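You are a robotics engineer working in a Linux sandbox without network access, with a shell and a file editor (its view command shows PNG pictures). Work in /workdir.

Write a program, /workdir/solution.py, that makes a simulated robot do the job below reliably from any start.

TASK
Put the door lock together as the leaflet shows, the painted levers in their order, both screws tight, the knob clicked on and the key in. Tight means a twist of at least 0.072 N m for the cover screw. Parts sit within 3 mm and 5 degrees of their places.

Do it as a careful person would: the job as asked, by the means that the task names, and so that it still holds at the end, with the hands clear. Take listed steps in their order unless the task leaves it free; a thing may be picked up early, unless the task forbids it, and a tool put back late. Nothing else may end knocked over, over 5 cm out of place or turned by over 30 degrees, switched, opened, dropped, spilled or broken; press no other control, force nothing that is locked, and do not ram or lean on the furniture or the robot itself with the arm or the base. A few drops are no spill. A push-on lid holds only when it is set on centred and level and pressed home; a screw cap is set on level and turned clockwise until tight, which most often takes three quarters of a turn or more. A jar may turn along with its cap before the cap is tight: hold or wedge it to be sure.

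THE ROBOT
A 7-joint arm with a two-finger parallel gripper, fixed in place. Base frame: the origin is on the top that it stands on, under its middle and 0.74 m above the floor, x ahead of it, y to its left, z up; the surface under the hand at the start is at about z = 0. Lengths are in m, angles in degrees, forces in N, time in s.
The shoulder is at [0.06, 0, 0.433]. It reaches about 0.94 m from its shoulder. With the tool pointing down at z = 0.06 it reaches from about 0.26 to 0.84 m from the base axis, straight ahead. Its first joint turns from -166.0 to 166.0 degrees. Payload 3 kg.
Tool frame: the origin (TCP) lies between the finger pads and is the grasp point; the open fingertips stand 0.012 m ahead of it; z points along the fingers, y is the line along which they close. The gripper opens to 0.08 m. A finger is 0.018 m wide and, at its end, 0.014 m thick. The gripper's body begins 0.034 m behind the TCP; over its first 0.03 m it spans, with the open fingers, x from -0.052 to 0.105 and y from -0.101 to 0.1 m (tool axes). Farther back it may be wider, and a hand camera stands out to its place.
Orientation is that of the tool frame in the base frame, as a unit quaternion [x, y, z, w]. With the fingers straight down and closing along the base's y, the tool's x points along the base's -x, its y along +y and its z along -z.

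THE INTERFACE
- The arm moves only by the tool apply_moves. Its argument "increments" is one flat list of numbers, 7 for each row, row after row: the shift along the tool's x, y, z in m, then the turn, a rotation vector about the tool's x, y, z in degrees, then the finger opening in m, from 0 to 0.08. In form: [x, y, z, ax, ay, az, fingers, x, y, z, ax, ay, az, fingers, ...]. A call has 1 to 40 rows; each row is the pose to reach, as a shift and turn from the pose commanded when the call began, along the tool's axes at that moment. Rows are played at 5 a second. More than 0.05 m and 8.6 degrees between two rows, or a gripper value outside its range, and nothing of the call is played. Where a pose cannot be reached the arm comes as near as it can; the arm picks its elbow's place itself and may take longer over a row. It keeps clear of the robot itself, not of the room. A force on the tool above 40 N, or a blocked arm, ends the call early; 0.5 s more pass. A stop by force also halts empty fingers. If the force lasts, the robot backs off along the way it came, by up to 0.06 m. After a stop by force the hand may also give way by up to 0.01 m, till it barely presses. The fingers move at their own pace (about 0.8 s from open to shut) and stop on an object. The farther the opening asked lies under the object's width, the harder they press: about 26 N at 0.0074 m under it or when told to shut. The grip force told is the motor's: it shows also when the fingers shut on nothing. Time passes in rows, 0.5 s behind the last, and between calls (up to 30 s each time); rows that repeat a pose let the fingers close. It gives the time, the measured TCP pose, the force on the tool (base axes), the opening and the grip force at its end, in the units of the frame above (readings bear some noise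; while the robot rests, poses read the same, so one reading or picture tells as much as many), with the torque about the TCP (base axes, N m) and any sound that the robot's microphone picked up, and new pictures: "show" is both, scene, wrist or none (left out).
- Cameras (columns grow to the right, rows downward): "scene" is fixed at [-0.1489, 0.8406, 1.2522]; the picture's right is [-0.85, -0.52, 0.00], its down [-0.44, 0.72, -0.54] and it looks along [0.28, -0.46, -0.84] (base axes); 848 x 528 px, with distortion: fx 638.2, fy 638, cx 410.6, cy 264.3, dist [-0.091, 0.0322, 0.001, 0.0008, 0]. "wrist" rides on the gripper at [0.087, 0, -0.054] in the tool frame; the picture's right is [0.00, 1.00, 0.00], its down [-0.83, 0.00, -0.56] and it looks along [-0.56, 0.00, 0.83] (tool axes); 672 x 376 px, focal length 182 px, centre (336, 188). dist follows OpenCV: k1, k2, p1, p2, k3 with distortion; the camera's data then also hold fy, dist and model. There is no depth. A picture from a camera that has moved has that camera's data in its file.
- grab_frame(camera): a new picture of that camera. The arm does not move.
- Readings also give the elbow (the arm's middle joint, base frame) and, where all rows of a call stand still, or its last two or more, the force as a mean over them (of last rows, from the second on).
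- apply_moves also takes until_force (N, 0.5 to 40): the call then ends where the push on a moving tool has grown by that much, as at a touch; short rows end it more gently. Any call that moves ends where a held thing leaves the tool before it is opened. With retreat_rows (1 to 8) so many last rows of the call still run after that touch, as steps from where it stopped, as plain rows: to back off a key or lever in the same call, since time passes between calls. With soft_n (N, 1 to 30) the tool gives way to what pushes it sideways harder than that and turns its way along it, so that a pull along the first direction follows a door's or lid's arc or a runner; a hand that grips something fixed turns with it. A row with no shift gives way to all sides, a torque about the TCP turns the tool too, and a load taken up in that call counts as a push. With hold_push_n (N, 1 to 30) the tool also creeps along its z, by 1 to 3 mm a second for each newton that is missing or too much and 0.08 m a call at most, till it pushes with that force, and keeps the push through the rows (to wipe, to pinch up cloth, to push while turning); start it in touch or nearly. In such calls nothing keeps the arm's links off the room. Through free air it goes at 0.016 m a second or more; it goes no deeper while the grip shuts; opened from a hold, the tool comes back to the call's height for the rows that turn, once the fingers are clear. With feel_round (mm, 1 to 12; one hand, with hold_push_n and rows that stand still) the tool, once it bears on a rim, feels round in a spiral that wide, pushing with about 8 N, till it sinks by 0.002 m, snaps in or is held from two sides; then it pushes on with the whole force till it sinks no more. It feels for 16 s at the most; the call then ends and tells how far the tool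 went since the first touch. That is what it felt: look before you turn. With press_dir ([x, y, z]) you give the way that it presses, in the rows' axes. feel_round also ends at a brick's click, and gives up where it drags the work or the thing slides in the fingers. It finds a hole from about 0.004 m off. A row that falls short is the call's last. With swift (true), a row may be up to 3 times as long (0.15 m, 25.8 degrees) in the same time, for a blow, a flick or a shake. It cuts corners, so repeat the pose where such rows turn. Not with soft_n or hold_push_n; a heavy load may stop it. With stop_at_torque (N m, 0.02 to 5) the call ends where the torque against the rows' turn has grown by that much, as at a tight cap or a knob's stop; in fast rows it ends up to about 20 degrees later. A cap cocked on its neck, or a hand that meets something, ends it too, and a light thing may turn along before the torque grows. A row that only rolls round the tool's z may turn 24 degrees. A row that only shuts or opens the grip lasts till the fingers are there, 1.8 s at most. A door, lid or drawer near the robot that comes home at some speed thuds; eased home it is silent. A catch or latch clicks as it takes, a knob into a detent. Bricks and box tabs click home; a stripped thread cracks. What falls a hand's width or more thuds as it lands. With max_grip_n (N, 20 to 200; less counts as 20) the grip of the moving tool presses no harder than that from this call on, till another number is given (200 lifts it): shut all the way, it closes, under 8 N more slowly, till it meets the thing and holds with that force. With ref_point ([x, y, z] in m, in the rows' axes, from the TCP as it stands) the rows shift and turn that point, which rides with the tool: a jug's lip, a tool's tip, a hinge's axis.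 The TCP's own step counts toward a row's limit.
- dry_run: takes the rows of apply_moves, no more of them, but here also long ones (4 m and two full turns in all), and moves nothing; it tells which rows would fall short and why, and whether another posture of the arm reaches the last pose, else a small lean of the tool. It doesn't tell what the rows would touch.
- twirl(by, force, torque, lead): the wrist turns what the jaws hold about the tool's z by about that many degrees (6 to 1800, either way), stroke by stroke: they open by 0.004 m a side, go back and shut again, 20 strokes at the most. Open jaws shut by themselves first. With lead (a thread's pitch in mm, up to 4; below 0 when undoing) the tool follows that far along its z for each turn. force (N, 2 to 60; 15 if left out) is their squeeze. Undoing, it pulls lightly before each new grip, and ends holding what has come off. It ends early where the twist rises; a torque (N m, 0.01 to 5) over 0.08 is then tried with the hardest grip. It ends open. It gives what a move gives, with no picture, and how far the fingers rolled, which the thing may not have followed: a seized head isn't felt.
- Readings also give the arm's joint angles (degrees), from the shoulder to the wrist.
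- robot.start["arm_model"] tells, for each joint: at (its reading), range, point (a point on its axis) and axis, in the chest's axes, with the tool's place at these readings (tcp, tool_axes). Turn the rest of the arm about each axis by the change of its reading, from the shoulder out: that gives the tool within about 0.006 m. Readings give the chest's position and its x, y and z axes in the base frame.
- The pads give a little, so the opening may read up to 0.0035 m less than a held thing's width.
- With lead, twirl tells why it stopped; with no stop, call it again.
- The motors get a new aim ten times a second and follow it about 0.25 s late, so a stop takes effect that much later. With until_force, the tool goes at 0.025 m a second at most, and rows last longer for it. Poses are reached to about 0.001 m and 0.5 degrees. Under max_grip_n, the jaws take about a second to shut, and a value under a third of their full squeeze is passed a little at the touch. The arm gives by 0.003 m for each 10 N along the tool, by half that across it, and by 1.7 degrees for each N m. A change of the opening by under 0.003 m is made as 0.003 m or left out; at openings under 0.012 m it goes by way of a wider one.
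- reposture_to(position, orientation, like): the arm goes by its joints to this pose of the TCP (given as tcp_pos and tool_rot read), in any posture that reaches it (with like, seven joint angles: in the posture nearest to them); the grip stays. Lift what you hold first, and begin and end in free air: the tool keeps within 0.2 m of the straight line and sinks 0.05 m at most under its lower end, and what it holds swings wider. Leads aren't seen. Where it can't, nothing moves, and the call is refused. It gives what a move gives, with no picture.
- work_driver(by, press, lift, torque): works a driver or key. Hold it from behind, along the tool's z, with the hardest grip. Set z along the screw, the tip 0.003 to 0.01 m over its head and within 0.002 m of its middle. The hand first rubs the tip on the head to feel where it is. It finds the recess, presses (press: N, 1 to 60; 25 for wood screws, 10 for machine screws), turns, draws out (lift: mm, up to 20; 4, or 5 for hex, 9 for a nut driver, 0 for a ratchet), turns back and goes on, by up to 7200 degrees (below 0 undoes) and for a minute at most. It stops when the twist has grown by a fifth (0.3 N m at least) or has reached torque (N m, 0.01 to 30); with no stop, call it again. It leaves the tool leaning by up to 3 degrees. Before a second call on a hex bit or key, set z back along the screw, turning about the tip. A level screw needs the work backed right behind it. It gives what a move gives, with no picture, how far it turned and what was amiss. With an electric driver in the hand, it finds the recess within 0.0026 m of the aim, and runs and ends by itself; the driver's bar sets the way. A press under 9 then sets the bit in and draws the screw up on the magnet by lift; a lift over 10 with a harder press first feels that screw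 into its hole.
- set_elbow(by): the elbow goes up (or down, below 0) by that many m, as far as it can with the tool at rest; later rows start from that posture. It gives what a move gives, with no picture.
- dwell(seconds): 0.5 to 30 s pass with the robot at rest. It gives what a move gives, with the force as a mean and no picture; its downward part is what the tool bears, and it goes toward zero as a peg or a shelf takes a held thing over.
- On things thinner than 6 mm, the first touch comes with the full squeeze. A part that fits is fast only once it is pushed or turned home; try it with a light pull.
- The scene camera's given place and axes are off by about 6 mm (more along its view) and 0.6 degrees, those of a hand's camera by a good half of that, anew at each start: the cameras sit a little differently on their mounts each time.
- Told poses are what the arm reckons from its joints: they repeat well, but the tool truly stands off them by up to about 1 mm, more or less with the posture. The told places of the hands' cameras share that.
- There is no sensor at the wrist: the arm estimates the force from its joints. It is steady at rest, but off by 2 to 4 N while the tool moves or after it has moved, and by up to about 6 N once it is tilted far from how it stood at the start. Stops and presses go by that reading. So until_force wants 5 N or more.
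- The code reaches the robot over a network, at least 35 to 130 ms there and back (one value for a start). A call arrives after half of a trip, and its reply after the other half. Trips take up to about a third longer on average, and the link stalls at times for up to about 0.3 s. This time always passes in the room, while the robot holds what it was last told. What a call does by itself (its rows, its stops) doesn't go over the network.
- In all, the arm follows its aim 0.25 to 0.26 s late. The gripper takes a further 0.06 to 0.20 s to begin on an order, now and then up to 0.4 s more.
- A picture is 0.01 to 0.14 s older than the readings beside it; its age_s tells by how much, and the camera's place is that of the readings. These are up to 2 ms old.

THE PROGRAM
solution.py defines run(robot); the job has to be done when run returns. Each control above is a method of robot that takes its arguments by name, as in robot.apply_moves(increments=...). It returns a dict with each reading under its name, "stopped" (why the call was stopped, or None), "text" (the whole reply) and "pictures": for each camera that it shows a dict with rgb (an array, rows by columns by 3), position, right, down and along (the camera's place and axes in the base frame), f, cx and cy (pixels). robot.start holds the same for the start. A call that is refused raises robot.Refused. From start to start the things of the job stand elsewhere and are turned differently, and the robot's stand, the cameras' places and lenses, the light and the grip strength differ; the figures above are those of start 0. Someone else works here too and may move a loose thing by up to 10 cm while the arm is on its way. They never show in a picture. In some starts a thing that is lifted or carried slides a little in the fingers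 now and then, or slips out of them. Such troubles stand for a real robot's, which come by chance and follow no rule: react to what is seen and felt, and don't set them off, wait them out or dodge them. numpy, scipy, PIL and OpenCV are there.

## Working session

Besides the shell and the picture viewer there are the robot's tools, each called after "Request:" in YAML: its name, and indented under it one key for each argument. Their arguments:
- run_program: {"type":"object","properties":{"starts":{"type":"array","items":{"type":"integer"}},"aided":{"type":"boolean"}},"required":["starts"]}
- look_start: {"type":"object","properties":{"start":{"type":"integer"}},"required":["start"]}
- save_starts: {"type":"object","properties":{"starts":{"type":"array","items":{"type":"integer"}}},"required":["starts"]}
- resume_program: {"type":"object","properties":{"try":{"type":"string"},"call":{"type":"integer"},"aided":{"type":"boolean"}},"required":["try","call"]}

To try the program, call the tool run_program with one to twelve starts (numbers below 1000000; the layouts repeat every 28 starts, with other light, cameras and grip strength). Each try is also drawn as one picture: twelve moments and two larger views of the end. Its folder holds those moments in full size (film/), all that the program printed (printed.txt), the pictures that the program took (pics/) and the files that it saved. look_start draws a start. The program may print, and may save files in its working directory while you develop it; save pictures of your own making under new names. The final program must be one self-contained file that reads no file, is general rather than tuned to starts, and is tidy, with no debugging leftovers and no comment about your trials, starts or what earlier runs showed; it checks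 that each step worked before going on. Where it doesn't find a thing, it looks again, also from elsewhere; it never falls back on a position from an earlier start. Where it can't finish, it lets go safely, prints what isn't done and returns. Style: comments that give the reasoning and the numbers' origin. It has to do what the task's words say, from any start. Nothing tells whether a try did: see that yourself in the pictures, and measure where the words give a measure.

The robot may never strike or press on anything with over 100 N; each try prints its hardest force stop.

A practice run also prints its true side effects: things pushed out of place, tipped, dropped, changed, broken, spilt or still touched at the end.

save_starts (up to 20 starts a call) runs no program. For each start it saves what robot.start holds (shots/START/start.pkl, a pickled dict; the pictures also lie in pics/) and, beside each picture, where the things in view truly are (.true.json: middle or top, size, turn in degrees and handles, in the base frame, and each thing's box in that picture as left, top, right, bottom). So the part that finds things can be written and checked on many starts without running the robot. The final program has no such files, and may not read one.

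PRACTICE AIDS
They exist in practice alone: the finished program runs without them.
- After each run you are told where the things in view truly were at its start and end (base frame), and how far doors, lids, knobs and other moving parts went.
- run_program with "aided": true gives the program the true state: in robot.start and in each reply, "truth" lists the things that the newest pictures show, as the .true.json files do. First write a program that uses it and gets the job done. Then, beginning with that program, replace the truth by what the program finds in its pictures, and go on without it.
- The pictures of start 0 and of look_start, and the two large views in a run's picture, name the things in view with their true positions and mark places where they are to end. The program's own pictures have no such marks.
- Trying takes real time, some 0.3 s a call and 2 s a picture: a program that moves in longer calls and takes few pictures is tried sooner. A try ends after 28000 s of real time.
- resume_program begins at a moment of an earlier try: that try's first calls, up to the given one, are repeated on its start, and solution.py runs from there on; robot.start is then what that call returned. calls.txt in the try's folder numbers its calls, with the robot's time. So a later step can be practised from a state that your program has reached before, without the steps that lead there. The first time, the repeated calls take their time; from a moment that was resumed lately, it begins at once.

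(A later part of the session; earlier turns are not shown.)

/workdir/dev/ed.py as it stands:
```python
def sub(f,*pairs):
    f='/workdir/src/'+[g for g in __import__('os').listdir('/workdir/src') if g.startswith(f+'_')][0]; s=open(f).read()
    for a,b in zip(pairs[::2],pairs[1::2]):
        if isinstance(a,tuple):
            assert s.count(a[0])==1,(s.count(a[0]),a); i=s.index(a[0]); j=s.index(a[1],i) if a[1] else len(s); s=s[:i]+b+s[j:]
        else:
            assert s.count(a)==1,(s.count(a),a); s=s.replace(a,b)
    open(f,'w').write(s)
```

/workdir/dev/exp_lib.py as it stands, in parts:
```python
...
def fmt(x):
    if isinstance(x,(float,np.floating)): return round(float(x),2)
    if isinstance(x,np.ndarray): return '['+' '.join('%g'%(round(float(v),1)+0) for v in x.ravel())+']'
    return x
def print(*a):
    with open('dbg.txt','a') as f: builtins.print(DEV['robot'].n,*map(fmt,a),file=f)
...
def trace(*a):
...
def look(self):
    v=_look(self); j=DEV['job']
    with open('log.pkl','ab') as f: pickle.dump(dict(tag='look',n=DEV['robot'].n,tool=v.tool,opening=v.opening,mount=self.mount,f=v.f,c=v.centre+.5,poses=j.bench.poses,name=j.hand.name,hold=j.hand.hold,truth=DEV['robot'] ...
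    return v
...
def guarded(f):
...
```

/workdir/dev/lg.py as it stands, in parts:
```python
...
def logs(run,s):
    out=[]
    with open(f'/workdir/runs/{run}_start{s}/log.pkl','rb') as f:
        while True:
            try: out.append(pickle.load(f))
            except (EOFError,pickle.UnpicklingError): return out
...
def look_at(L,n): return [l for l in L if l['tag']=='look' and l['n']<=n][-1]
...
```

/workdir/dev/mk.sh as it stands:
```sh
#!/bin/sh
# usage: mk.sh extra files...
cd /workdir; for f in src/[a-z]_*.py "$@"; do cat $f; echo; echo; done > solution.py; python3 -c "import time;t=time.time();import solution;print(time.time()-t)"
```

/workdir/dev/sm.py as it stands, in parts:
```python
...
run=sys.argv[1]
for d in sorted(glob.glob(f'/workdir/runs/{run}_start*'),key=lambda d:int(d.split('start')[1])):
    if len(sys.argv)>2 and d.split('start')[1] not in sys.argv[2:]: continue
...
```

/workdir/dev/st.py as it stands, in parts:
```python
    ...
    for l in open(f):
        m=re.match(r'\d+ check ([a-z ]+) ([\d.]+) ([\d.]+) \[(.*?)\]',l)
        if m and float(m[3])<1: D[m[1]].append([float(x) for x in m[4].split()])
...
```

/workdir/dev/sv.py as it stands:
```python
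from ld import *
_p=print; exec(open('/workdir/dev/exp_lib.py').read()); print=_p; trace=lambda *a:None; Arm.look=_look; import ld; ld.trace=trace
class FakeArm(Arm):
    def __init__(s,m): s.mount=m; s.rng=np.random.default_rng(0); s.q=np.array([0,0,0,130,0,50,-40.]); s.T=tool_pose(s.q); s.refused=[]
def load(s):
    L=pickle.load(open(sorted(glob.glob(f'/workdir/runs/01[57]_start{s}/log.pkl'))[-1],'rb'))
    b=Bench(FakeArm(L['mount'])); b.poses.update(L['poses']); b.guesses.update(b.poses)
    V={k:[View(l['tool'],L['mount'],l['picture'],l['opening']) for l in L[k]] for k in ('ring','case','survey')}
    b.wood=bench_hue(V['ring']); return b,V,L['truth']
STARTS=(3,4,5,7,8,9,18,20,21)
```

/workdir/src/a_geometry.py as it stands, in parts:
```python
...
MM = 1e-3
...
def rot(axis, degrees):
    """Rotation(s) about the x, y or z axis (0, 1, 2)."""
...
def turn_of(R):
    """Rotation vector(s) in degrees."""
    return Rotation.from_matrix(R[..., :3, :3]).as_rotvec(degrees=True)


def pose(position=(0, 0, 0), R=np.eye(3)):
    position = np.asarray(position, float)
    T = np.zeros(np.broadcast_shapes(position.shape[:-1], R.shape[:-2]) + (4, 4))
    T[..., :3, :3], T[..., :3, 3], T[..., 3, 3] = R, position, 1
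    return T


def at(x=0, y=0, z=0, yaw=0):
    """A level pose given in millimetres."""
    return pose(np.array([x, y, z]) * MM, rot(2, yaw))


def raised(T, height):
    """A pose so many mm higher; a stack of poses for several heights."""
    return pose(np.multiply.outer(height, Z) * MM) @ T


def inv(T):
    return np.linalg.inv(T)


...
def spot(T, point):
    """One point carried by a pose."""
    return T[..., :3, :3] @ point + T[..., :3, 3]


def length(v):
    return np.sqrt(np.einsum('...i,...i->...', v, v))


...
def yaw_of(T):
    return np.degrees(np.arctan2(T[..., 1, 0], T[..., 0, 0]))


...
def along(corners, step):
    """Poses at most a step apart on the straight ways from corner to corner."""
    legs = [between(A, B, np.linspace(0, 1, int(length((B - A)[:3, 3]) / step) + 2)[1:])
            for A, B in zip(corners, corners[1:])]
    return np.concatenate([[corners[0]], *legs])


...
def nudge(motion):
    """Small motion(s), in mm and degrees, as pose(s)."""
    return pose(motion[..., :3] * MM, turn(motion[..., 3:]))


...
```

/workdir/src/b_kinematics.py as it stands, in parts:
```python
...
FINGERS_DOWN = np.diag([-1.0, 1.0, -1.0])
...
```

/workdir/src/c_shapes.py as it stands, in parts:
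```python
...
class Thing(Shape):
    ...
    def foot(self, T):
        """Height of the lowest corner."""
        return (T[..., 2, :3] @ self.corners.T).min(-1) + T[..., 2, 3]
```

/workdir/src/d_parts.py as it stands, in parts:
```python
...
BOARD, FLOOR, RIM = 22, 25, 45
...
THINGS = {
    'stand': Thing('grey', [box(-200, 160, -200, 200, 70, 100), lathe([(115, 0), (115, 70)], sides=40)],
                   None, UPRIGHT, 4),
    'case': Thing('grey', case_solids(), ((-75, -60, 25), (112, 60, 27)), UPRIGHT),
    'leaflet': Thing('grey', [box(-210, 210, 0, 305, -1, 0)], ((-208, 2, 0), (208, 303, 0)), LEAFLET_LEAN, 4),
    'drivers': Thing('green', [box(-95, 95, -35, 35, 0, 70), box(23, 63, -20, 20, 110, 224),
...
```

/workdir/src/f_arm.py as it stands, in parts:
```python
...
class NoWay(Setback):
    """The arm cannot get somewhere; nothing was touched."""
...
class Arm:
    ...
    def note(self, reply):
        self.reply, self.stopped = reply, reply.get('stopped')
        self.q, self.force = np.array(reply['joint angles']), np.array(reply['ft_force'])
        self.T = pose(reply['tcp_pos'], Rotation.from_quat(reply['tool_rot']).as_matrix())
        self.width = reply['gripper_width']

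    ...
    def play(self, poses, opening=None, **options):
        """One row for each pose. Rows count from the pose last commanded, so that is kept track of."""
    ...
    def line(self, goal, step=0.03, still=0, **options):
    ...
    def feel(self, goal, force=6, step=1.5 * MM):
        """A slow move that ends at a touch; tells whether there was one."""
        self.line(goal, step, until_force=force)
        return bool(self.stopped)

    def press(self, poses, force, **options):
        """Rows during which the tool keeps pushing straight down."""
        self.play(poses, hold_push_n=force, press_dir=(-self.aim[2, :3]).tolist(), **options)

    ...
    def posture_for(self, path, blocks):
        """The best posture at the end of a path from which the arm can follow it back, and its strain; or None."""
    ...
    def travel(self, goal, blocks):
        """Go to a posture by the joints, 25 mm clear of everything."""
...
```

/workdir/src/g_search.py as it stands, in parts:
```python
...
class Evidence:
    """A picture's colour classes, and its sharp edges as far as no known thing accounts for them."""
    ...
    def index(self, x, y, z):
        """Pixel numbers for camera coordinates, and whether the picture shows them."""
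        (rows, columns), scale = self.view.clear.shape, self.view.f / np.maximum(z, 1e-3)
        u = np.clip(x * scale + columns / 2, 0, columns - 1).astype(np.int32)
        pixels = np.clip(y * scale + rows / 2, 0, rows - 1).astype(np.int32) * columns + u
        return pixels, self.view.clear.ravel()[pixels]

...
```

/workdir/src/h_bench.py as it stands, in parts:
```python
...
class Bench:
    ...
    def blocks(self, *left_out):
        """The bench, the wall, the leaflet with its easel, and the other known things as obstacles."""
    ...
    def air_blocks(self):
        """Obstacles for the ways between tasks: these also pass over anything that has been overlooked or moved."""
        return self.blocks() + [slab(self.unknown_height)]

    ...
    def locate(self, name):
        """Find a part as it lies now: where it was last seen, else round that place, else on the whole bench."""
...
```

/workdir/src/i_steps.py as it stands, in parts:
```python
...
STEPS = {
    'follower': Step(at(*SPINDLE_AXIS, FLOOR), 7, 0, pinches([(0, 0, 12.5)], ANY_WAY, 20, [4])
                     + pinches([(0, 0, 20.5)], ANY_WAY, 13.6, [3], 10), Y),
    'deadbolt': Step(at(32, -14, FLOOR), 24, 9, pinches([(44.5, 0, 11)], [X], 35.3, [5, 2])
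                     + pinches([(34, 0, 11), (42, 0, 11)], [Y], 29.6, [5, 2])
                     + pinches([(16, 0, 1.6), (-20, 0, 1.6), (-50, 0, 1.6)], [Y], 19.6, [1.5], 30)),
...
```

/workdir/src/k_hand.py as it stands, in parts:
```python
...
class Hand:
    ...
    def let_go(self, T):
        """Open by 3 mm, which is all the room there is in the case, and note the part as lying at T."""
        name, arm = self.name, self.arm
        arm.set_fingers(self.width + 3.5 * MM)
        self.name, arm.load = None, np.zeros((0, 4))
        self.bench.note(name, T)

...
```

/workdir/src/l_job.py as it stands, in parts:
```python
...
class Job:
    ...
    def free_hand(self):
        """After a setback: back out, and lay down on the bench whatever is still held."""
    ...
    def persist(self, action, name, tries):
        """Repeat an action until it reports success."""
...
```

View /workdir/v/a.png

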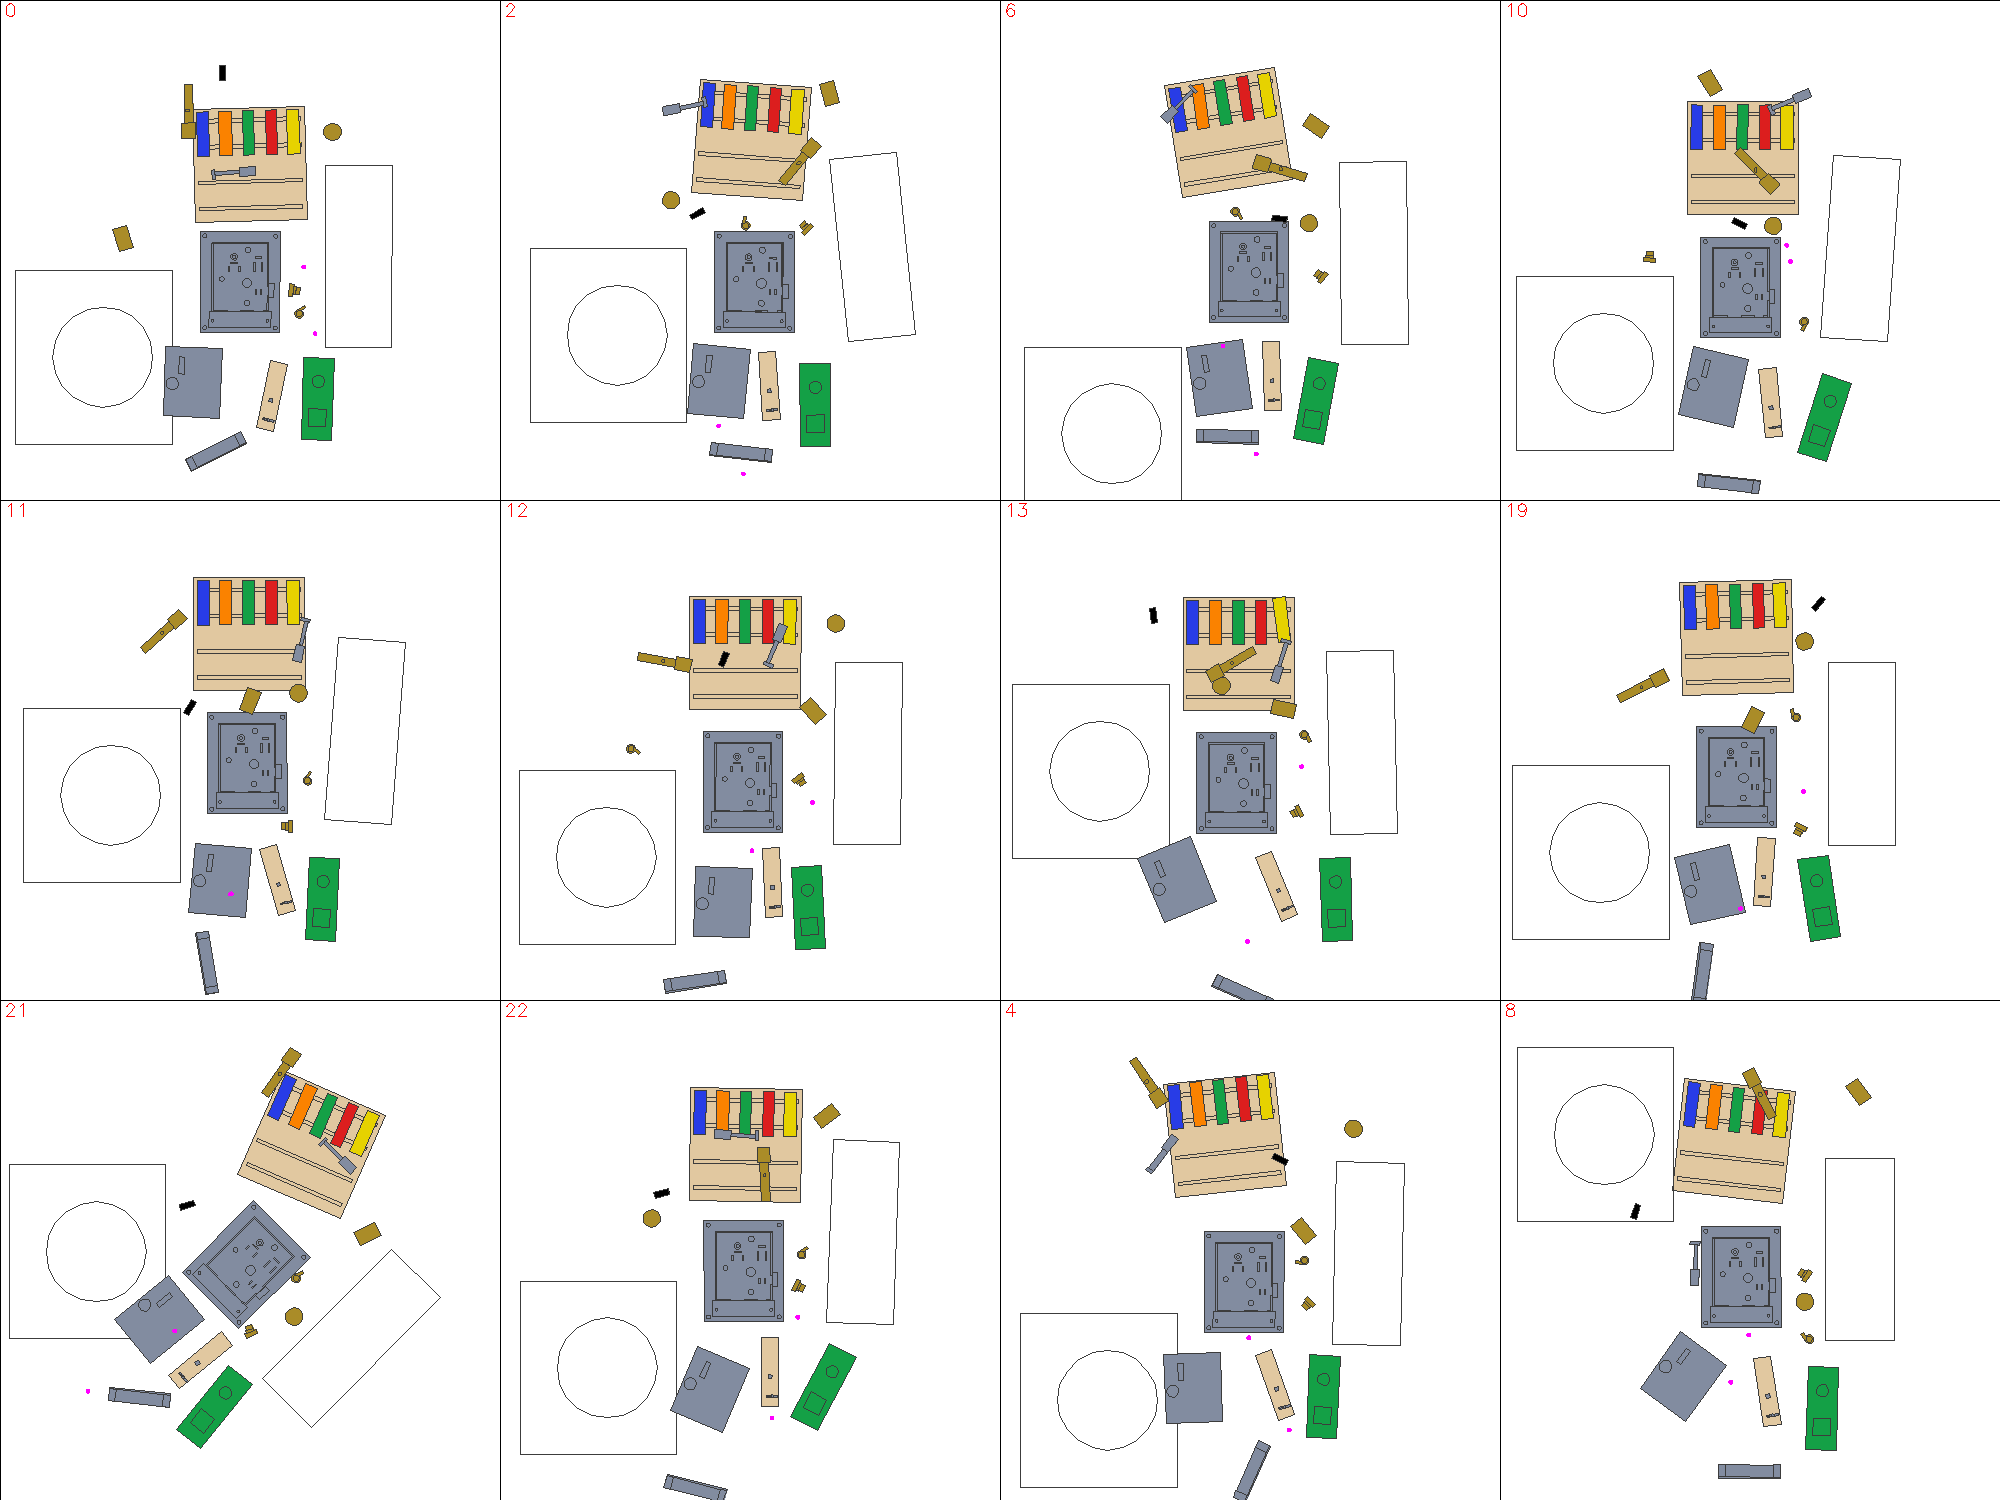

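```bash
cd /workdir/runs; for d in 018_* 019_*; do grep -E "cover|sight" $d/dbg.txt | awk '/plan cover [0-9.]+ (39.1|12.0)/{p=1} p{print} /check cover|FITTED|GAVE/{p=0}' | grep -v -E "standoff|inspect" | head -14 | cut -c1-110 | sed "s/^/${d#*start} /"; done | head -120
```

```text
10 583 plan cover 84.01 39.1 53.1 [] True [-37.6 -27.7 18.4 -23.5 23.5 87.8]
10 592 down cover [0.7 -0.5 -0.7 0.2 0 0] 0 False
10 594 shut cover 39.9 39.1 30.8
10 594 held cover 0.81 vs [0.7 0.7 -0.4 0.1 0.1]
10 597 watch cover 0.52 0.52 [0 0 0 0 -0.1 0.3] vs [1.9 -0.2 7.6 -0.1 -14.8]
10 602 watch cover 0.51 0.51 [-0.6 0 0 0 0 -0.2] vs [2 -0.2 6.1 0.2 -12.8]
10 602 sight 0.74 [0.3 0.2 -0.1 0 0 -0.1]
10 604 watch cover 0.68 0.68 [0.2 0 0 -0.2 0 0] vs [0.8 0.8 1.2 -0.2 -1.6]
10 604 sight 0.85 [0.1 0.3 0 0 0 0]
10 606 peck cover (0, 0) 0.0 2.18 True vs [-0.6 0.3 0.5 -0.3 0.4]
10 607 watch cover 0.77 0.77 [-0.2 0.2 0 -0.3 -0.1 -0.2] vs [0.7 0.5 0.1 -0.3 0.2]
10 613 check cover 0.77 1.14 [-0.3 -0.7 0.2 0.2 -0.1 0.3] vs [0.4 0.8 -0.8 0.3 0.2]
0 770 plan cover 15.47 12.0 26.0 [] True [-29 -27 15.5 0 0 180]
0 778 down cover [-0.1 0.1 -0.5 0 -0.2 0.2] 0 False
0 780 shut cover 13.8 12.0 26.1
0 780 held cover 0.79 vs [0.5 -0.9 -0.1 -0.4 0.1]
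0 783 watch cover 0.78 0.78 [0 0 0.1 0 0 0] vs [0.8 -1 0.2 -0.5 0.2]
0 792 watch cover 0.76 0.76 [0 -0.1 0.4 -0.1 -0.1 0.1] vs [1 -0.2 0.3 -0.3 0.2]
0 792 sight 0.73 [0 0.6 -0.2 0 0 -0.2]
0 794 watch cover 0.76 0.76 [0 0.1 -0.1 0 0 0] vs [1.3 0 0.3 -0.3 0.2]
0 794 sight 0.91 [0.2 0 -0.1 0 0 0]
0 796 peck cover (0, 0) 0.0 0.6 True vs [0.9 -0.9 -0.2 -0.4 0]
0 797 watch cover 0.76 0.76 [0 0.1 0 -0.1 0.1 0] vs [1.5 -0.4 -0.2 -0.3 0.1]
0 803 check cover 0.78 0.85 [0 -0.7 0.2 0.2 -0.1 -0.1] vs [1.5 -0.4 -0.5 -0.3 0.2]
13 639 plan cover 58.97 12.0 26.0 [] True [-30.6 -27 18.2 39 0 175.7]
13 649 down cover [1.2 -0.1 -0.3 0 -0.1 0] 0 False
13 651 shut cover 13.9 12.0 39.3
13 651 held cover 0.82 vs [0.1 0.5 -0.4 0.4 0]
13 654 watch cover 0.76 0.76 [0 -0.1 -0.1 -0.1 0 0] vs [0.5 0.6 0.5 0.4 0.3]
13 664 watch cover 0.84 0.84 [0 0 0 -0.1 0 -0.1] vs [-0.1 0.2 0.2 0 0.2]
13 664 sight 0.56 [0.2 0 0 0 0 0]
13 666 watch cover 0.81 0.81 [0 0 0 0.1 0 0.1] vs [0 0.7 -0.3 0 0.1]
13 666 sight 0.0 [0.2 0 0 0 0 0]
13 668 peck cover (0, 0) 0.0 3.83 True vs [-0.1 0.3 -0.1 -0.1 -0.5]
13 669 watch cover 0.83 0.83 [0 0 0 0.2 0.2 0.1] vs [0.6 -0.1 0 -0.2 -0.3]
13 672 watch cover 0.8 0.8 [0 0 0 0 0 0] vs [0.5 0.3 0.2 -0.3 0.1]
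13 672 sight 0.0 [0.2 0 0 0 0 0]
13 674 peck cover (0.8, 0) 0.0 1.04 True vs [0.1 -0.7 -0.3 0.3 0]
22 678 plan cover 8.4 12.0 26.0 [] True [-29 -27 15.5 0 0 180]
22 688 down cover [0 0.2 0 0 0.1 0.1] 0 False
22 690 shut cover 13.9 12.0 38.2
22 690 held cover 0.81 vs [0 -0.4 -0.3 -0.3 0.1]
22 693 watch cover 0.81 0.81 [0 -0.1 0 0 0 0] vs [-0.3 -0.3 -0.4 -0.3 0.3]
22 702 watch cover 0.79 0.79 [0 -0.1 0.1 -0.1 0 0] vs [-0.5 -0.5 0.2 0.1 0.1]
22 702 sight 0.88 [0 0 -0.1 0 0 0.2]
22 704 watch cover 0.79 0.79 [0 0 -0.1 -0.1 0 0] vs [-0.2 -0.4 0.1 0.1 0.1]
22 704 sight 0.92 [-0.3 0.1 -0.2 0 0 0.1]
22 706 peck cover (0, 0) 0.0 3.61 True vs [-0.2 0.4 -0.5 0 -0.5]
22 707 watch cover 0.76 0.76 [0 -0.1 -0.2 0.4 0.3 0] vs [0.1 -0.3 -0.1 0 -0.4]
22 710 watch cover 0.77 0.77 [0 0 0 0 0 0] vs [-0.4 -1.1 0.2 0.3 0.3]
22 710 sight 0.91 [-0.3 0.1 -0.3 0 0 0]
22 712 peck cover (0.8, 0) 0.0 3.29 True vs [0.1 -0.2 0 0.3 0]
26 510 plan cover 88.61 39.1 53.1 [] True [-37.6 -27.7 18.4 -23.5 23.5 87.8]
26 519 down cover [1.1 0.9 -0.6 0.1 0.1 -0.1] 0 True
26 521 shut cover 39.8 39.1 31.5
26 521 held cover 0.78 vs [1.1 -0.1 -0.4 0.1 0.2]
26 524 watch cover 0.24 0.41 [0 0 -3.9 0 -6.5 1] vs [5.8 -2.1 21.7 0 -20.4]
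26 525 cover: the part slipped out of the fingers.
26 584 plan first screw 123.07 8.6 22.6 ['cover'] False [9.8 0 19.6 0 92.7 0]
26 591 cover: the fingers met something beside the first screw.
26 606 plan cover 6.72 12.0 26.0 [] True [-29 -27 15.5 0 0 0]
26 617 down cover [-0.2 -0.6 -0.5 -0.1 0 0.2] 0 False
26 619 shut cover 13.8 12.0 30.4
26 619 held cover 0.72 vs [0.8 -1.2 -0.2 -0.3 0.3]
26 622 watch cover 0.66 0.66 [0 0.1 -0.1 0.1 -0.3 0] vs [0.8 -0.5 0.6 -0.3 0.5]
26 629 watch cover 0.7 0.7 [0 0 0.2 0 0.3 0.1] vs [0.1 0 0.6 -0.3 0.4]
5 874 plan cover 61.17 12.0 26.0 [] True [-30.6 -27 18.2 -39 0 -175.7]
5 882 down cover [-0.4 -0.4 -0.4 0.3 -0.3 0.1] 0 False
5 884 shut cover 13.8 12.0 29.0
5 884 held cover 0.82 vs [-0.7 -0.1 -0.3 -0.3 0.2]
5 887 watch cover 0.8 0.8 [0 0.1 -0.1 0 0 -0.1] vs [0.4 0.4 0.8 -0.4 0.4]
5 896 watch cover 0.21 0.8 [0.1 -0.1 0.1 -0.3 -4.4 0] vs [-0.3 -0.3 -0.1 -0.2 -0.6]
5 896 sight 0.7 [0.2 0.5 0.1 0 0 -0.1]
5 898 watch cover 0.82 0.82 [0 0 -0.1 0 -0.1 0.1] vs [0.5 -0.5 -0.2 0 0.1]
5 898 sight 0.15 [0.2 0.4 0.1 0 0 -0.1]
5 900 peck cover (0, 0) 0.0 1.02 True vs [0 -0.4 -0.1 0.1 0.2]
5 901 watch cover 0.78 0.78 [0 0.2 0 0 0.2 0] vs [0.1 0.1 -0.5 0 0.1]
5 907 check cover 0.84 0.63 [0.5 -0.3 0.1 0 -0.2 0.1] vs [-0.3 -0.6 -0.7 0.1 0.2]
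7 585 plan cover 1.78 12.0 26.0 [] True [-29 -27 15.5 0 0 0]
7 592 down cover [-0.7 0.5 -0.2 0 0.1 -0.1] 0 False
7 594 shut cover 13.9 12.0 36.8
7 594 held cover 0.84 vs [0.6 -1.4 -0.3 -0.4 0.3]
7 597 watch cover 0.79 0.79 [0 0 0.1 0 0 0] vs [0.6 -0.5 -0.4 -0.4 0.3]
7 603 watch cover 0.77 0.77 [0 -0.1 0.1 -0.1 -0.1 -0.1] vs [1 -0.7 0.1 0 0.2]
7 603 sight 0.6 [0.3 -0.1 0.4 0 0 -0.1]
7 605 watch cover 0.77 0.77 [0 -0.1 0.1 -0.1 0 0] vs [0.4 -0.7 0 -0.6 0.3]
7 605 sight 0.57 [0.3 0 0.7 0 0 -0.2]
7 607 peck cover (0, 0) 0.0 2.67 True vs [1 -1.1 -0.5 -0.1 -0.5]
7 608 watch cover 0.75 0.75 [0 0 0.1 -0.1 0 -0.2] vs [0.8 -0.7 -0.3 0.1 -0.7]
7 614 check cover 0.8 1.48 [-0.2 0.7 1.6 1.6 0 0.3] vs [0.3 -0.6 -0.7 -0.1 0.6]
7 626 plan cover 3.09 12.0 26.0 [] True [-29 -27 15.5 0 0 -180]
7 635 down cover [0.4 0.6 0.5 -0.1 0 0.1] 0 False
```

```bash
cd /workdir/dev; cat > pk.py <<'E'
from lg import *
import re
names=sys.argv[1].split(','); dev=[]
for run in sys.argv[2:]:
  for d in sorted(glob.glob(f'/workdir/runs/{run}_start*')):
    s=d.split('start')[1]; L=logs(run,s); sight=None
    for l in open(d+'/dbg.txt'):
        w=l.split()
        if len(w)<2: continue
        if w[1]=='sight': sight=np.array(re.search(r'\[(.*?)\]',l).group(1).split(),float)
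        if w[1] in('peck','check'):
            n=int(w[0]); e=[x for x in L if x['tag']==w[1] and x['n']==n][0]; lk=look_at(L,n); name=e['name']
            if w[1]=='check':
                if any(k in name for k in names): print('      check',l[l.index('['):].strip())
                continue
            case=lk['poses']['case']@nudge(sight); S=THINGS[name]
            off=inv(case@STEPS[name].seat@STEPS[name].aside)@e['T']; m=re.search(r'\((.*?), (.*?)\) (\S+) (\S+) (\S+)',l)
            pk=np.array([float(m.group(1)),float(m.group(2)),0]); ty=yaw_of(inv(case)@lk['tool']); o=(spot(off,S.middle)-S.middle)/MM
            err=rot(2,-ty)@o-pk; dev.append([abs(pk).sum()>0,*err[:2]])
            if any(k in name for k in names): print(s,n,name[:6],'toolyaw %4.0f'%ty,'pk',pk[:2],'h',m.group(4),m.group(5)[0],'believed',fmt(np.r_[o[:2],turn_of(off)]),'track',fmt(err[:2]))
dev=np.array(dev)
for k in (0,1): x=dev[dev[:,0]==k,1:]; print(k,len(x),x.mean(0),x.std(0),np.percentile(abs(x),90,0))
E
timeout -s INT 300 python3 pk.py deadbolt,latch 018 019
```

```text
1 263 deadbo toolyaw   90 pk [0. 0.] h 1.13 T believed [-1 0.3 0 0.3 -0.4] track [0.3 1]
      check [-0.5 0.1 0.1 -0.2 0.2 0] vs [-0.2 0.2 -0.5 0 0.3]
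10 200 deadbo toolyaw  -90 pk [0. 0.] h 1.09 T believed [-0.3 -0.7 0 0.2 0.2] track [0.7 -0.2]
      check [-0.6 0.2 0.4 0 0.2 -0.3] vs [0.6 0.7 0.3 0.5 0.2]
10 560 latch  toolyaw    0 pk [0. 0.] h 0.62 T believed [0.5 0 0.1 -0.1 0] track [0.5 0]
      check [0.4 0.2 0 0 0.2 0.1] vs [1 -0.5 -0.3 0.2 0.2]
12 220 deadbo toolyaw   91 pk [0. 0.] h 18.4 T believed [1.1 0.2 0.1 0.1 -0.1] track [0.2 -1.1]
12 226 deadbo toolyaw   91 pk [0.8 0. ] h 19.27 T believed [0.3 0.9 0.1 -0.2 -0.1] track [0.1 -0.4]
12 232 deadbo toolyaw   90 pk [-0.8  0. ] h 4.72 T believed [0.1 -0.8 0.1 0.1 0.4] track [0 -0.1]
12 238 deadbo toolyaw   90 pk [0.  0.8] h 4.61 T believed [0 -0.4 -0.2 -0.2 0.3] track [-0.4 -0.8]
12 244 deadbo toolyaw   90 pk [ 0.  -0.8] h 18.62 T believed [1.6 0.1 -0.3 0.2 0.3] track [0.1 -0.8]
12 250 deadbo toolyaw   91 pk [1.6 0. ] h 19.93 T believed [0.8 1.6 0 0.3 -0.3] track [0 -0.8]
12 256 deadbo toolyaw   91 pk [-1.6  0. ] h 4.41 T believed [1.1 -0.7 0.2 -0.1 0] track [0.9 -1.1]
      check [0.9 -0.4 0.4 -0.1 0.3 -0.4] vs [-0.5 0.6 -0.1 -0.4 0.3]
12 618 latch  toolyaw -179 pk [0. 0.] h 0.51 T believed [0.5 0.3 -0.2 0 -0.2] track [-0.5 -0.3]
      check [0.1 0 0.4 0 -0.2 0.2] vs [-0.3 0.5 -0.2 0.1 0.2]
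17 224 deadbo toolyaw   90 pk [0. 0.] h 1.58 T believed [1.1 0.5 0 -0.1 -0.2] track [0.5 -1.1]
      check [0.1 -0.1 0.5 -0.1 0.1 0] vs [0.5 0.9 0.1 0 0.2]
17 658 latch  toolyaw -179 pk [0. 0.] h 20.53 T believed [0.8 0.3 -0.1 -0.2 0.1] track [-0.8 -0.2]
17 664 latch  toolyaw -180 pk [0.8 0. ] h 13.95 T believed [-0.4 -0.6 0.1 0.4 0.2] track [-0.4 0.6]
0 203 deadbo toolyaw   90 pk [0. 0.] h 0.77 T believed [0.2 -1.1 0 0 0] track [-1.1 -0.2]
      check [0.2 0 0.6 -0.1 0.2 -0.1] vs [1.8 -0.2 0.5 -0.3 0.2]
11 198 deadbo toolyaw  -91 pk [0. 0.] h 1.53 T believed [0.7 0.9 0.1 -0.1 0.1] track [-0.9 0.7]
      check [0.2 -0.1 0.5 -0.1 0.1 -0.2] vs [-1.1 1.2 -0.5 -0.1 0.2]
11 557 latch  toolyaw   -0 pk [0. 0.] h 9.43 T believed [0.1 0.4 0.1 0.1 0.1] track [0.1 0.4]
      check [-0.2 -0.1 0.3 0 -0.1 0] vs [-0.7 0 -0.2 0.2 0.1]
13 200 deadbo toolyaw  -90 pk [0. 0.] h 1.91 T believed [1 -0.3 0.1 0.2 0] track [0.3 1]
      check [-0.3 0.1 0.9 0 0.1 0] vs [0.3 0.9 0.2 -0.1 0.1]
13 594 latch  toolyaw    0 pk [0. 0.] h 20.09 T believed [0.6 0.6 0 0.1 0] track [0.6 0.6]
13 600 latch  toolyaw    0 pk [0.8 0. ] h 0.42 F believed [1.5 -0.2 0.1 0.1 0.1] track [0.7 -0.2]
      check [0.8 -0.3 0 0 0 0.3] vs [-0.1 0.6 -0.5 0.3 0.1]
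19 196 deadbo toolyaw  -91 pk [0. 0.] h 1.48 T believed [-0.3 0.4 0.2 0.2 0.2] track [-0.4 -0.3]
      check [-0.6 0.3 0.8 0.1 0 -0.1] vs [0.2 1.2 0.1 -0.3 0.1]
19 607 latch  toolyaw -179 pk [0. 0.] h 9.08 F believed [0.5 -0.1 0.3 0.4 0] track [-0.5 0.1]
      check [-0.9 0.2 0.4 0 -0.1 0.4] vs [0.3 1.4 0 0.4 0.1]
2 196 deadbo toolyaw   91 pk [0. 0.] h 7.55 T believed [-0.8 1.1 -0.3 -0.1 -0.3] track [1.1 0.8]
2 202 deadbo toolyaw   90 pk [0.8 0. ] h 20.42 T believed [-0.6 -0.3 -0.1 0.1 0] track [-1.1 0.6]
2 208 deadbo toolyaw   90 pk [-0.8  0. ] h 20.34 T believed [-0.3 -0.6 0 -0.1 0.2] track [0.2 0.3]
2 214 deadbo toolyaw   90 pk [0.  0.8] h 4.93 T believed [-1.1 0.6 -0.1 0.2 -0.1] track [0.6 0.3]
2 220 deadbo toolyaw   90 pk [ 0.  -0.8] h 19.57 T believed [0.9 0.1 -0.3 -0.2 -0.2] track [0.1 -0.1]
2 226 deadbo toolyaw   90 pk [1.6 0. ] h 2.93 T believed [-0.3 0.6 -0.2 0.2 0] track [-1 0.3]
2 232 deadbo toolyaw   90 pk [-1.6  0. ] h 20.58 T believed [-0.4 -1.1 0.1 0 -0.1] track [0.5 0.4]
2 302 deadbo toolyaw   90 pk [0. 0.] h 1.57 T believed [0.4 -0.8 -0.2 0 0] track [-0.8 -0.4]
2 308 deadbo toolyaw   90 pk [0.8 0. ] h 20.62 T believed [-0.8 0.2 -0.1 0.4 -0.2] track [-0.6 0.8]
2 314 deadbo toolyaw   90 pk [-0.8  0. ] h 1.93 T believed [-0.1 -0.4 0 0.1 0] track [0.4 0.1]
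2 320 deadbo toolyaw   90 pk [0.  0.8] h 3.16 T believed [-1.1 -0.8 0 0 0.1] track [-0.8 0.3]
2 326 deadbo toolyaw   90 pk [ 0.  -0.8] h 2.45 T believed [-0.4 -0.8 -0.1 0.3 0.2] track [-0.8 1.2]
2 332 deadbo toolyaw   90 pk [1.6 0. ] h 19.86 T believed [-1 0.2 0.1 0 0.2] track [-1.4 1]
2 338 deadbo toolyaw   90 pk [-1.6  0. ] h 2.25 T believed [-0.6 -1.2 -0.2 0.3 -0.2] track [0.4 0.6]
2 727 latch  toolyaw -179 pk [0. 0.] h 15.89 T believed [-1.2 -0.6 -0.2 0 -0.3] track [1.2 0.6]
2 733 latch  toolyaw -179 pk [0.8 0. ] h 14.71 T believed [-2.3 -1.2 0.1 0.2 0.1] track [1.5 1.1]
2 739 latch  toolyaw -179 pk [-0.8  0. ] h 15.98 T believed [0.3 -0.5 -0.2 0.1 0.2] track [0.6 0.5]
2 745 latch  toolyaw -179 pk [0.  0.8] h 16.4 T believed [-0.4 -0.6 0.1 0.1 -0.3] track [0.4 -0.2]
2 751 latch  toolyaw -179 pk [ 0.  -0.8] h 22.0 T believed [-0.7 0.6 0.1 0 0.1] track [0.7 0.2]
2 757 latch  toolyaw -179 pk [1.6 0. ] h 2.57 T believed [-2.3 -0.7 0.1 -0.2 0.2] track [0.7 0.7]
2 763 latch  toolyaw -179 pk [-1.6  0. ] h 17.08 T believed [0.4 -0.5 -0.2 -0.1 0] track [1.2 0.6]
2 810 latch  toolyaw    0 pk [0. 0.] h 1.15 T believed [-0.8 -0.3 -0.1 -0.2 0] track [-0.8 -0.3]
      check [0.2 -0.2 0.7 0 0.2 -0.3] vs [0.5 -0.6 -0.6 -0.5 0.2]
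22 273 deadbo toolyaw   90 pk [0. 0.] h 18.51 T believed [-0.1 0.1 0.3 -0.2 0.2] track [0.1 0.1]
22 279 deadbo toolyaw   90 pk [0.8 0. ] h 19.85 T believed [-0.2 1.2 -0.1 0 -0.2] track [0.4 0.2]
22 285 deadbo toolyaw   90 pk [-0.8  0. ] h 1.36 T believed [-0.3 -1 0.3 0.1 0.1] track [-0.2 0.3]
      check [0.2 -0.6 0.6 0 0.3 0] vs [-0.7 -0.6 0.3 0 0.3]
22 639 latch  toolyaw    0 pk [0. 0.] h 0.92 T believed [-0.4 0.2 -0.1 0.5 0.1] track [-0.4 0.2]
      check [0.5 -0.4 0.4 -0.1 0.1 0.2] vs [-0.5 -0.9 -0.5 0.5 0.1]
26 177 deadbo toolyaw  -90 pk [0. 0.] h 3.61 T believed [-0.3 -0.3 0.1 0.2 0.1] track [0.3 -0.3]
26 183 deadbo toolyaw  -91 pk [0.8 0. ] h 9.96 T believed [-0.4 -0.1 0 0.1 0.2] track [-0.7 -0.4]
26 189 deadbo toolyaw  -90 pk [-0.8  0. ] h 2.01 T believed [-0.5 -0.4 -0.2 -0.3 0] track [1.2 -0.5]
      check [-0.9 0.3 0.3 0.2 0.3 0.2] vs [0.9 0.5 0.4 0.1 0.3]
26 489 latch  toolyaw  180 pk [0. 0.] h 8.19 T believed [-0.4 0 0 -0.2 0] track [0.4 0]
      check [-1 0 0.3 0 0 0.1] vs [0.7 -0.9 0 0.1 0]
5 207 deadbo toolyaw   90 pk [0. 0.] h 19.38 T believed [0.5 0.5 0.2 -0.2 -0.3] track [0.5 -0.5]
5 213 deadbo toolyaw   90 pk [0.8 0. ] h 20.87 T believed [0.9 1.3 0.1 0.5 0.1] track [0.5 -0.9]
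5 219 deadbo toolyaw   90 pk [-0.8  0. ] h 18.17 T believed [0.7 -0.8 -0.4 0 0] track [0 -0.7]
5 225 deadbo toolyaw   90 pk [0.  0.8] h 19.81 T believed [-0.2 0.8 -0.1 0.4 0] track [0.8 -0.6]
5 231 deadbo toolyaw   90 pk [ 0.  -0.8] h 19.48 T believed [1.7 0.3 0 0.3 0] track [0.2 -0.9]
5 237 deadbo toolyaw   90 pk [1.6 0. ] h 20.83 T believed [0.7 2.5 0 0.3 0] track [0.9 -0.7]
5 243 deadbo toolyaw   90 pk [-1.6  0. ] h 1.01 T believed [0.6 -0.9 -0.2 0.1 -0.2] track [0.7 -0.6]
      check [0.5 -0.8 -0.1 -0.2 0 0.3] vs [0.2 0.7 -0.4 0.3 0.2]
5 751 latch  toolyaw    0 pk [0. 0.] h 20.22 T believed [0.6 0.7 0.3 0.1 0] track [0.6 0.7]
5 757 latch  toolyaw   -0 pk [0.8 0. ] h 0.6 T believed [1.8 0.4 -0.1 0 0.2] track [1 0.4]
      check [1.7 0 0.3 0 -0.3 0.3] vs [0.2 -0.6 -0.3 0.4 0.3]
6 185 deadbo toolyaw   90 pk [0. 0.] h 1.57 T believed [0.5 -1 0 -0.1 0.1] track [-1 -0.5]
      check [0.2 -0.2 0.8 -0.1 0 0.4] vs [0.7 0.1 0.1 0.4 0.1]
6 520 latch  toolyaw -180 pk [0. 0.] h 6.45 F believed [0.2 -0.4 -0.1 0.1 0.2] track [-0.2 0.4]
      check [-0.8 0.2 0.4 0 -0.2 0.4] vs [0.8 0.3 -0.2 0.4 0.2]
7 182 deadbo toolyaw  -91 pk [0. 0.] h 3.21 T believed [0 -0.8 0 0.3 0.1] track [0.8 0]
7 188 deadbo toolyaw  -90 pk [0.8 0. ] h 2.4 T believed [0.6 -0.7 0.1 -0.1 0.3] track [-0.1 0.6]
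7 194 deadbo toolyaw  -90 pk [-0.8  0. ] h 1.18 T believed [0.3 -0.2 0.2 -0.1 0.4] track [1 0.3]
      check [-0.4 0.2 0.6 0.1 0.2 -0.1] vs [0.8 0.7 0.4 -0.4 0.2]
7 569 latch  toolyaw    0 pk [0. 0.] h 0.69 T believed [0.4 0.1 0 -0.2 -0.3] track [0.4 0.1]
      check [-0.4 0.2 0.4 0 -0.1 -0.2] vs [0.4 0.3 0.1 -0.3 0.1]
0 160 [-0.1  0. ] [0.6 0.5] [1.  0.9]
1 102 [-0.1  0.1] [0.7 0.6] [1.2 0.9]
```

```bash
cd /workdir/dev; python3 - <<'E'
from ed import sub
sub('k',"self.let_go(case @ seat @ inv(step.aside))","self.let_go(case @ step.seat)",
 "raised(T, 10 - THINGS[self.name].foot(T) / MM)","raised(T, FLOOR + 5 - THINGS[self.name].foot(T) / MM)")
sub('h',"""        self.evidence = [Evidence(view, self.wood) for view in views]
""","""        if not views:
            raise NoWay('the camera cannot be brought to see the place')
        self.evidence = [Evidence(view, self.wood) for view in views]
""")
sub('i',"at(47, 40.3, FLOOR)","at(47, 40, FLOOR)","[X], 39.1, [4], 25), slack=3),","[X], 39.1, [4], 25)),")
sub('l',"for _ in range(3):\n            arm.note(arm.robot.twirl","for _ in range(5):\n            arm.note(arm.robot.twirl")
E
cat > exp3.py <<'E'
def restore(robot,s):
    st=pickle.load(open(f'/workdir/dev/poses/state{s}.pkl','rb')); j=Job(robot); b=j.bench
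    b.poses,b.guesses,b.wood,j.arm.mount=st['poses'],st['guesses'],st['wood'],st['mount']; b.unknown_height=60
    j.arm.line(at(z=max(0, 340 - j.arm.aim[2, 3] / MM)) @ j.arm.aim)
    return j
def steps(j,names):
    for name in names:
        j.hand.failures=[]
        try: j.persist(j.advance,name,2); j.bench.fitted.append(name); trace('FITTED',name)
        except Exception as e: print('GAVE UP',name,traceback.format_exc()); j.free_hand()
def tracking(j):
    arm=j.arm; T=j.bench.poses['case']@at(z=130)@pose(R=FINGERS_DOWN)
    arm.travel(arm.posture_for([T],[])[0],j.bench.air_blocks()); arm.look(); T0=arm.aim
    def go(tag,x,y,z,**k):
        arm.line(at(x,y,z)@T0,**k); print('track',tag,x,y,z,np.r_[(arm.T-arm.aim)[:3,3]/MM,turn_of(arm.T@inv(arm.aim))])
    for i in range(3): go('still',0,0,0)
    for i in range(1,7): go('down2',0,0,-2*i)
    for i in range(1,9): go('x.3',.3*i,0,-12)
    for i in range(7,-1,-1): go('x.3',.3*i,0,-12)
    for i in range(5):
        go('up',0,0,0,step=.005); go('feel',0,0,-25,step=.0015,until_force=6)
    for i in range(4):
        go('up',0,0,0,step=.005); go('plain',0,0,-25,step=.0015)
    for i in range(1,7): go('down.5',0,0,-25-.5*i)
    for i in range(1,6): go('down4',0,0,-28-4*i,step=.0015,until_force=6)
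def drags(j):
    arm,b=j.arm,j.bench; b.locate('cover')
    T=pose([.235,-.09,.1],rot(2,-2)@FINGERS_DOWN); T=min((T,T@at(yaw=180)),key=lambda T:-T[0,0])
    p=arm.posture_for(raised(T,[-85,-40,0]),b.blocks()); arm.travel(p[0],b.air_blocks()); sign=-1
    for op,push,step,depth in [(0,8,8,0),(0,8,2,0),(0,4,8,0),(0,4,2,0),(14,8,8,0),(14,8,2,0),(14,4,4,0),(14,0,4,1),(14,0,4,2.5),(0,0,4,1),(0,0,4,2.5),(5,8,4,0),(30,8,8,0),(14,12,4,0),(14,8,4,0),(14,8,4,0)]:
        arm.line(raised(T,-72)); arm.play([arm.aim]*6,op*MM); arm.look(); c0=np.array(DEV['robot'].truth['lock cover']['centre'])
        arm.feel(raised(T,-90)); s1=str(arm.stopped)[17:60]; z1=arm.T[2,3]/MM; f1=arm.force; p0=arm.T[:3,3]
        way=list(along([arm.aim,at(y=25*sign)@arm.aim],step*MM))
        if push: arm.press([arm.aim]*3+way,push)
        else: arm.play(at(z=-depth)@np.array([arm.aim]*3+way))
        s2=str(arm.stopped)[:18]; f2=arm.force; d=(arm.T[:3,3]-p0)/MM
        arm.line(raised(arm.T,14)); arm.look()
        print('drag',op,push,step,depth,'|',s1[-18:],z1,f1,'|',s2,f2,d,(DEV['robot'].truth['lock cover']['centre']-c0)/MM)
        if abs(d[1])>12: sign=-sign
    arm.line(T)
def main(robot):
    s=int(os.getcwd().split('start')[-1]) if 'start' in os.getcwd() else None
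    if s is None:
        s=[k for k in range(32) if length(np.subtract(pickle.load(open(f'/workdir/shots/{k}/start.pkl','rb'))['tcp_pos'],robot.start['tcp_pos']))<3e-4][0]
    j=restore(robot,s); EXP(j,s)
def EXP(j,s):
    if s==0: drags(j); tracking(j)
    else: steps(j,['follower','cover','keep','key','spindle','rose','knob'])
LIMIT=1000
run=guarded(main)
E
./mk.sh dev/exp_lib.py dev/exp3.py; tail -5 ../runs/018_start1/dbg.txt | cut -c1-150;  tail -5 ../runs/018_start17/dbg.txt | cut -c1-150
```

```text
1.4105262756347656
  File "solution.py", line 2168, in late
    def late(*a): raise KeyboardInterrupt('watchdog')
                  ^^^^^^^^^^^^^^^^^^^^^^^^^^^^^^^^^^^
KeyboardInterrupt: watchdog

  File "solution.py", line 2168, in late
    def late(*a): raise KeyboardInterrupt('watchdog')
                  ^^^^^^^^^^^^^^^^^^^^^^^^^^^^^^^^^^^
KeyboardInterrupt: watchdog
```

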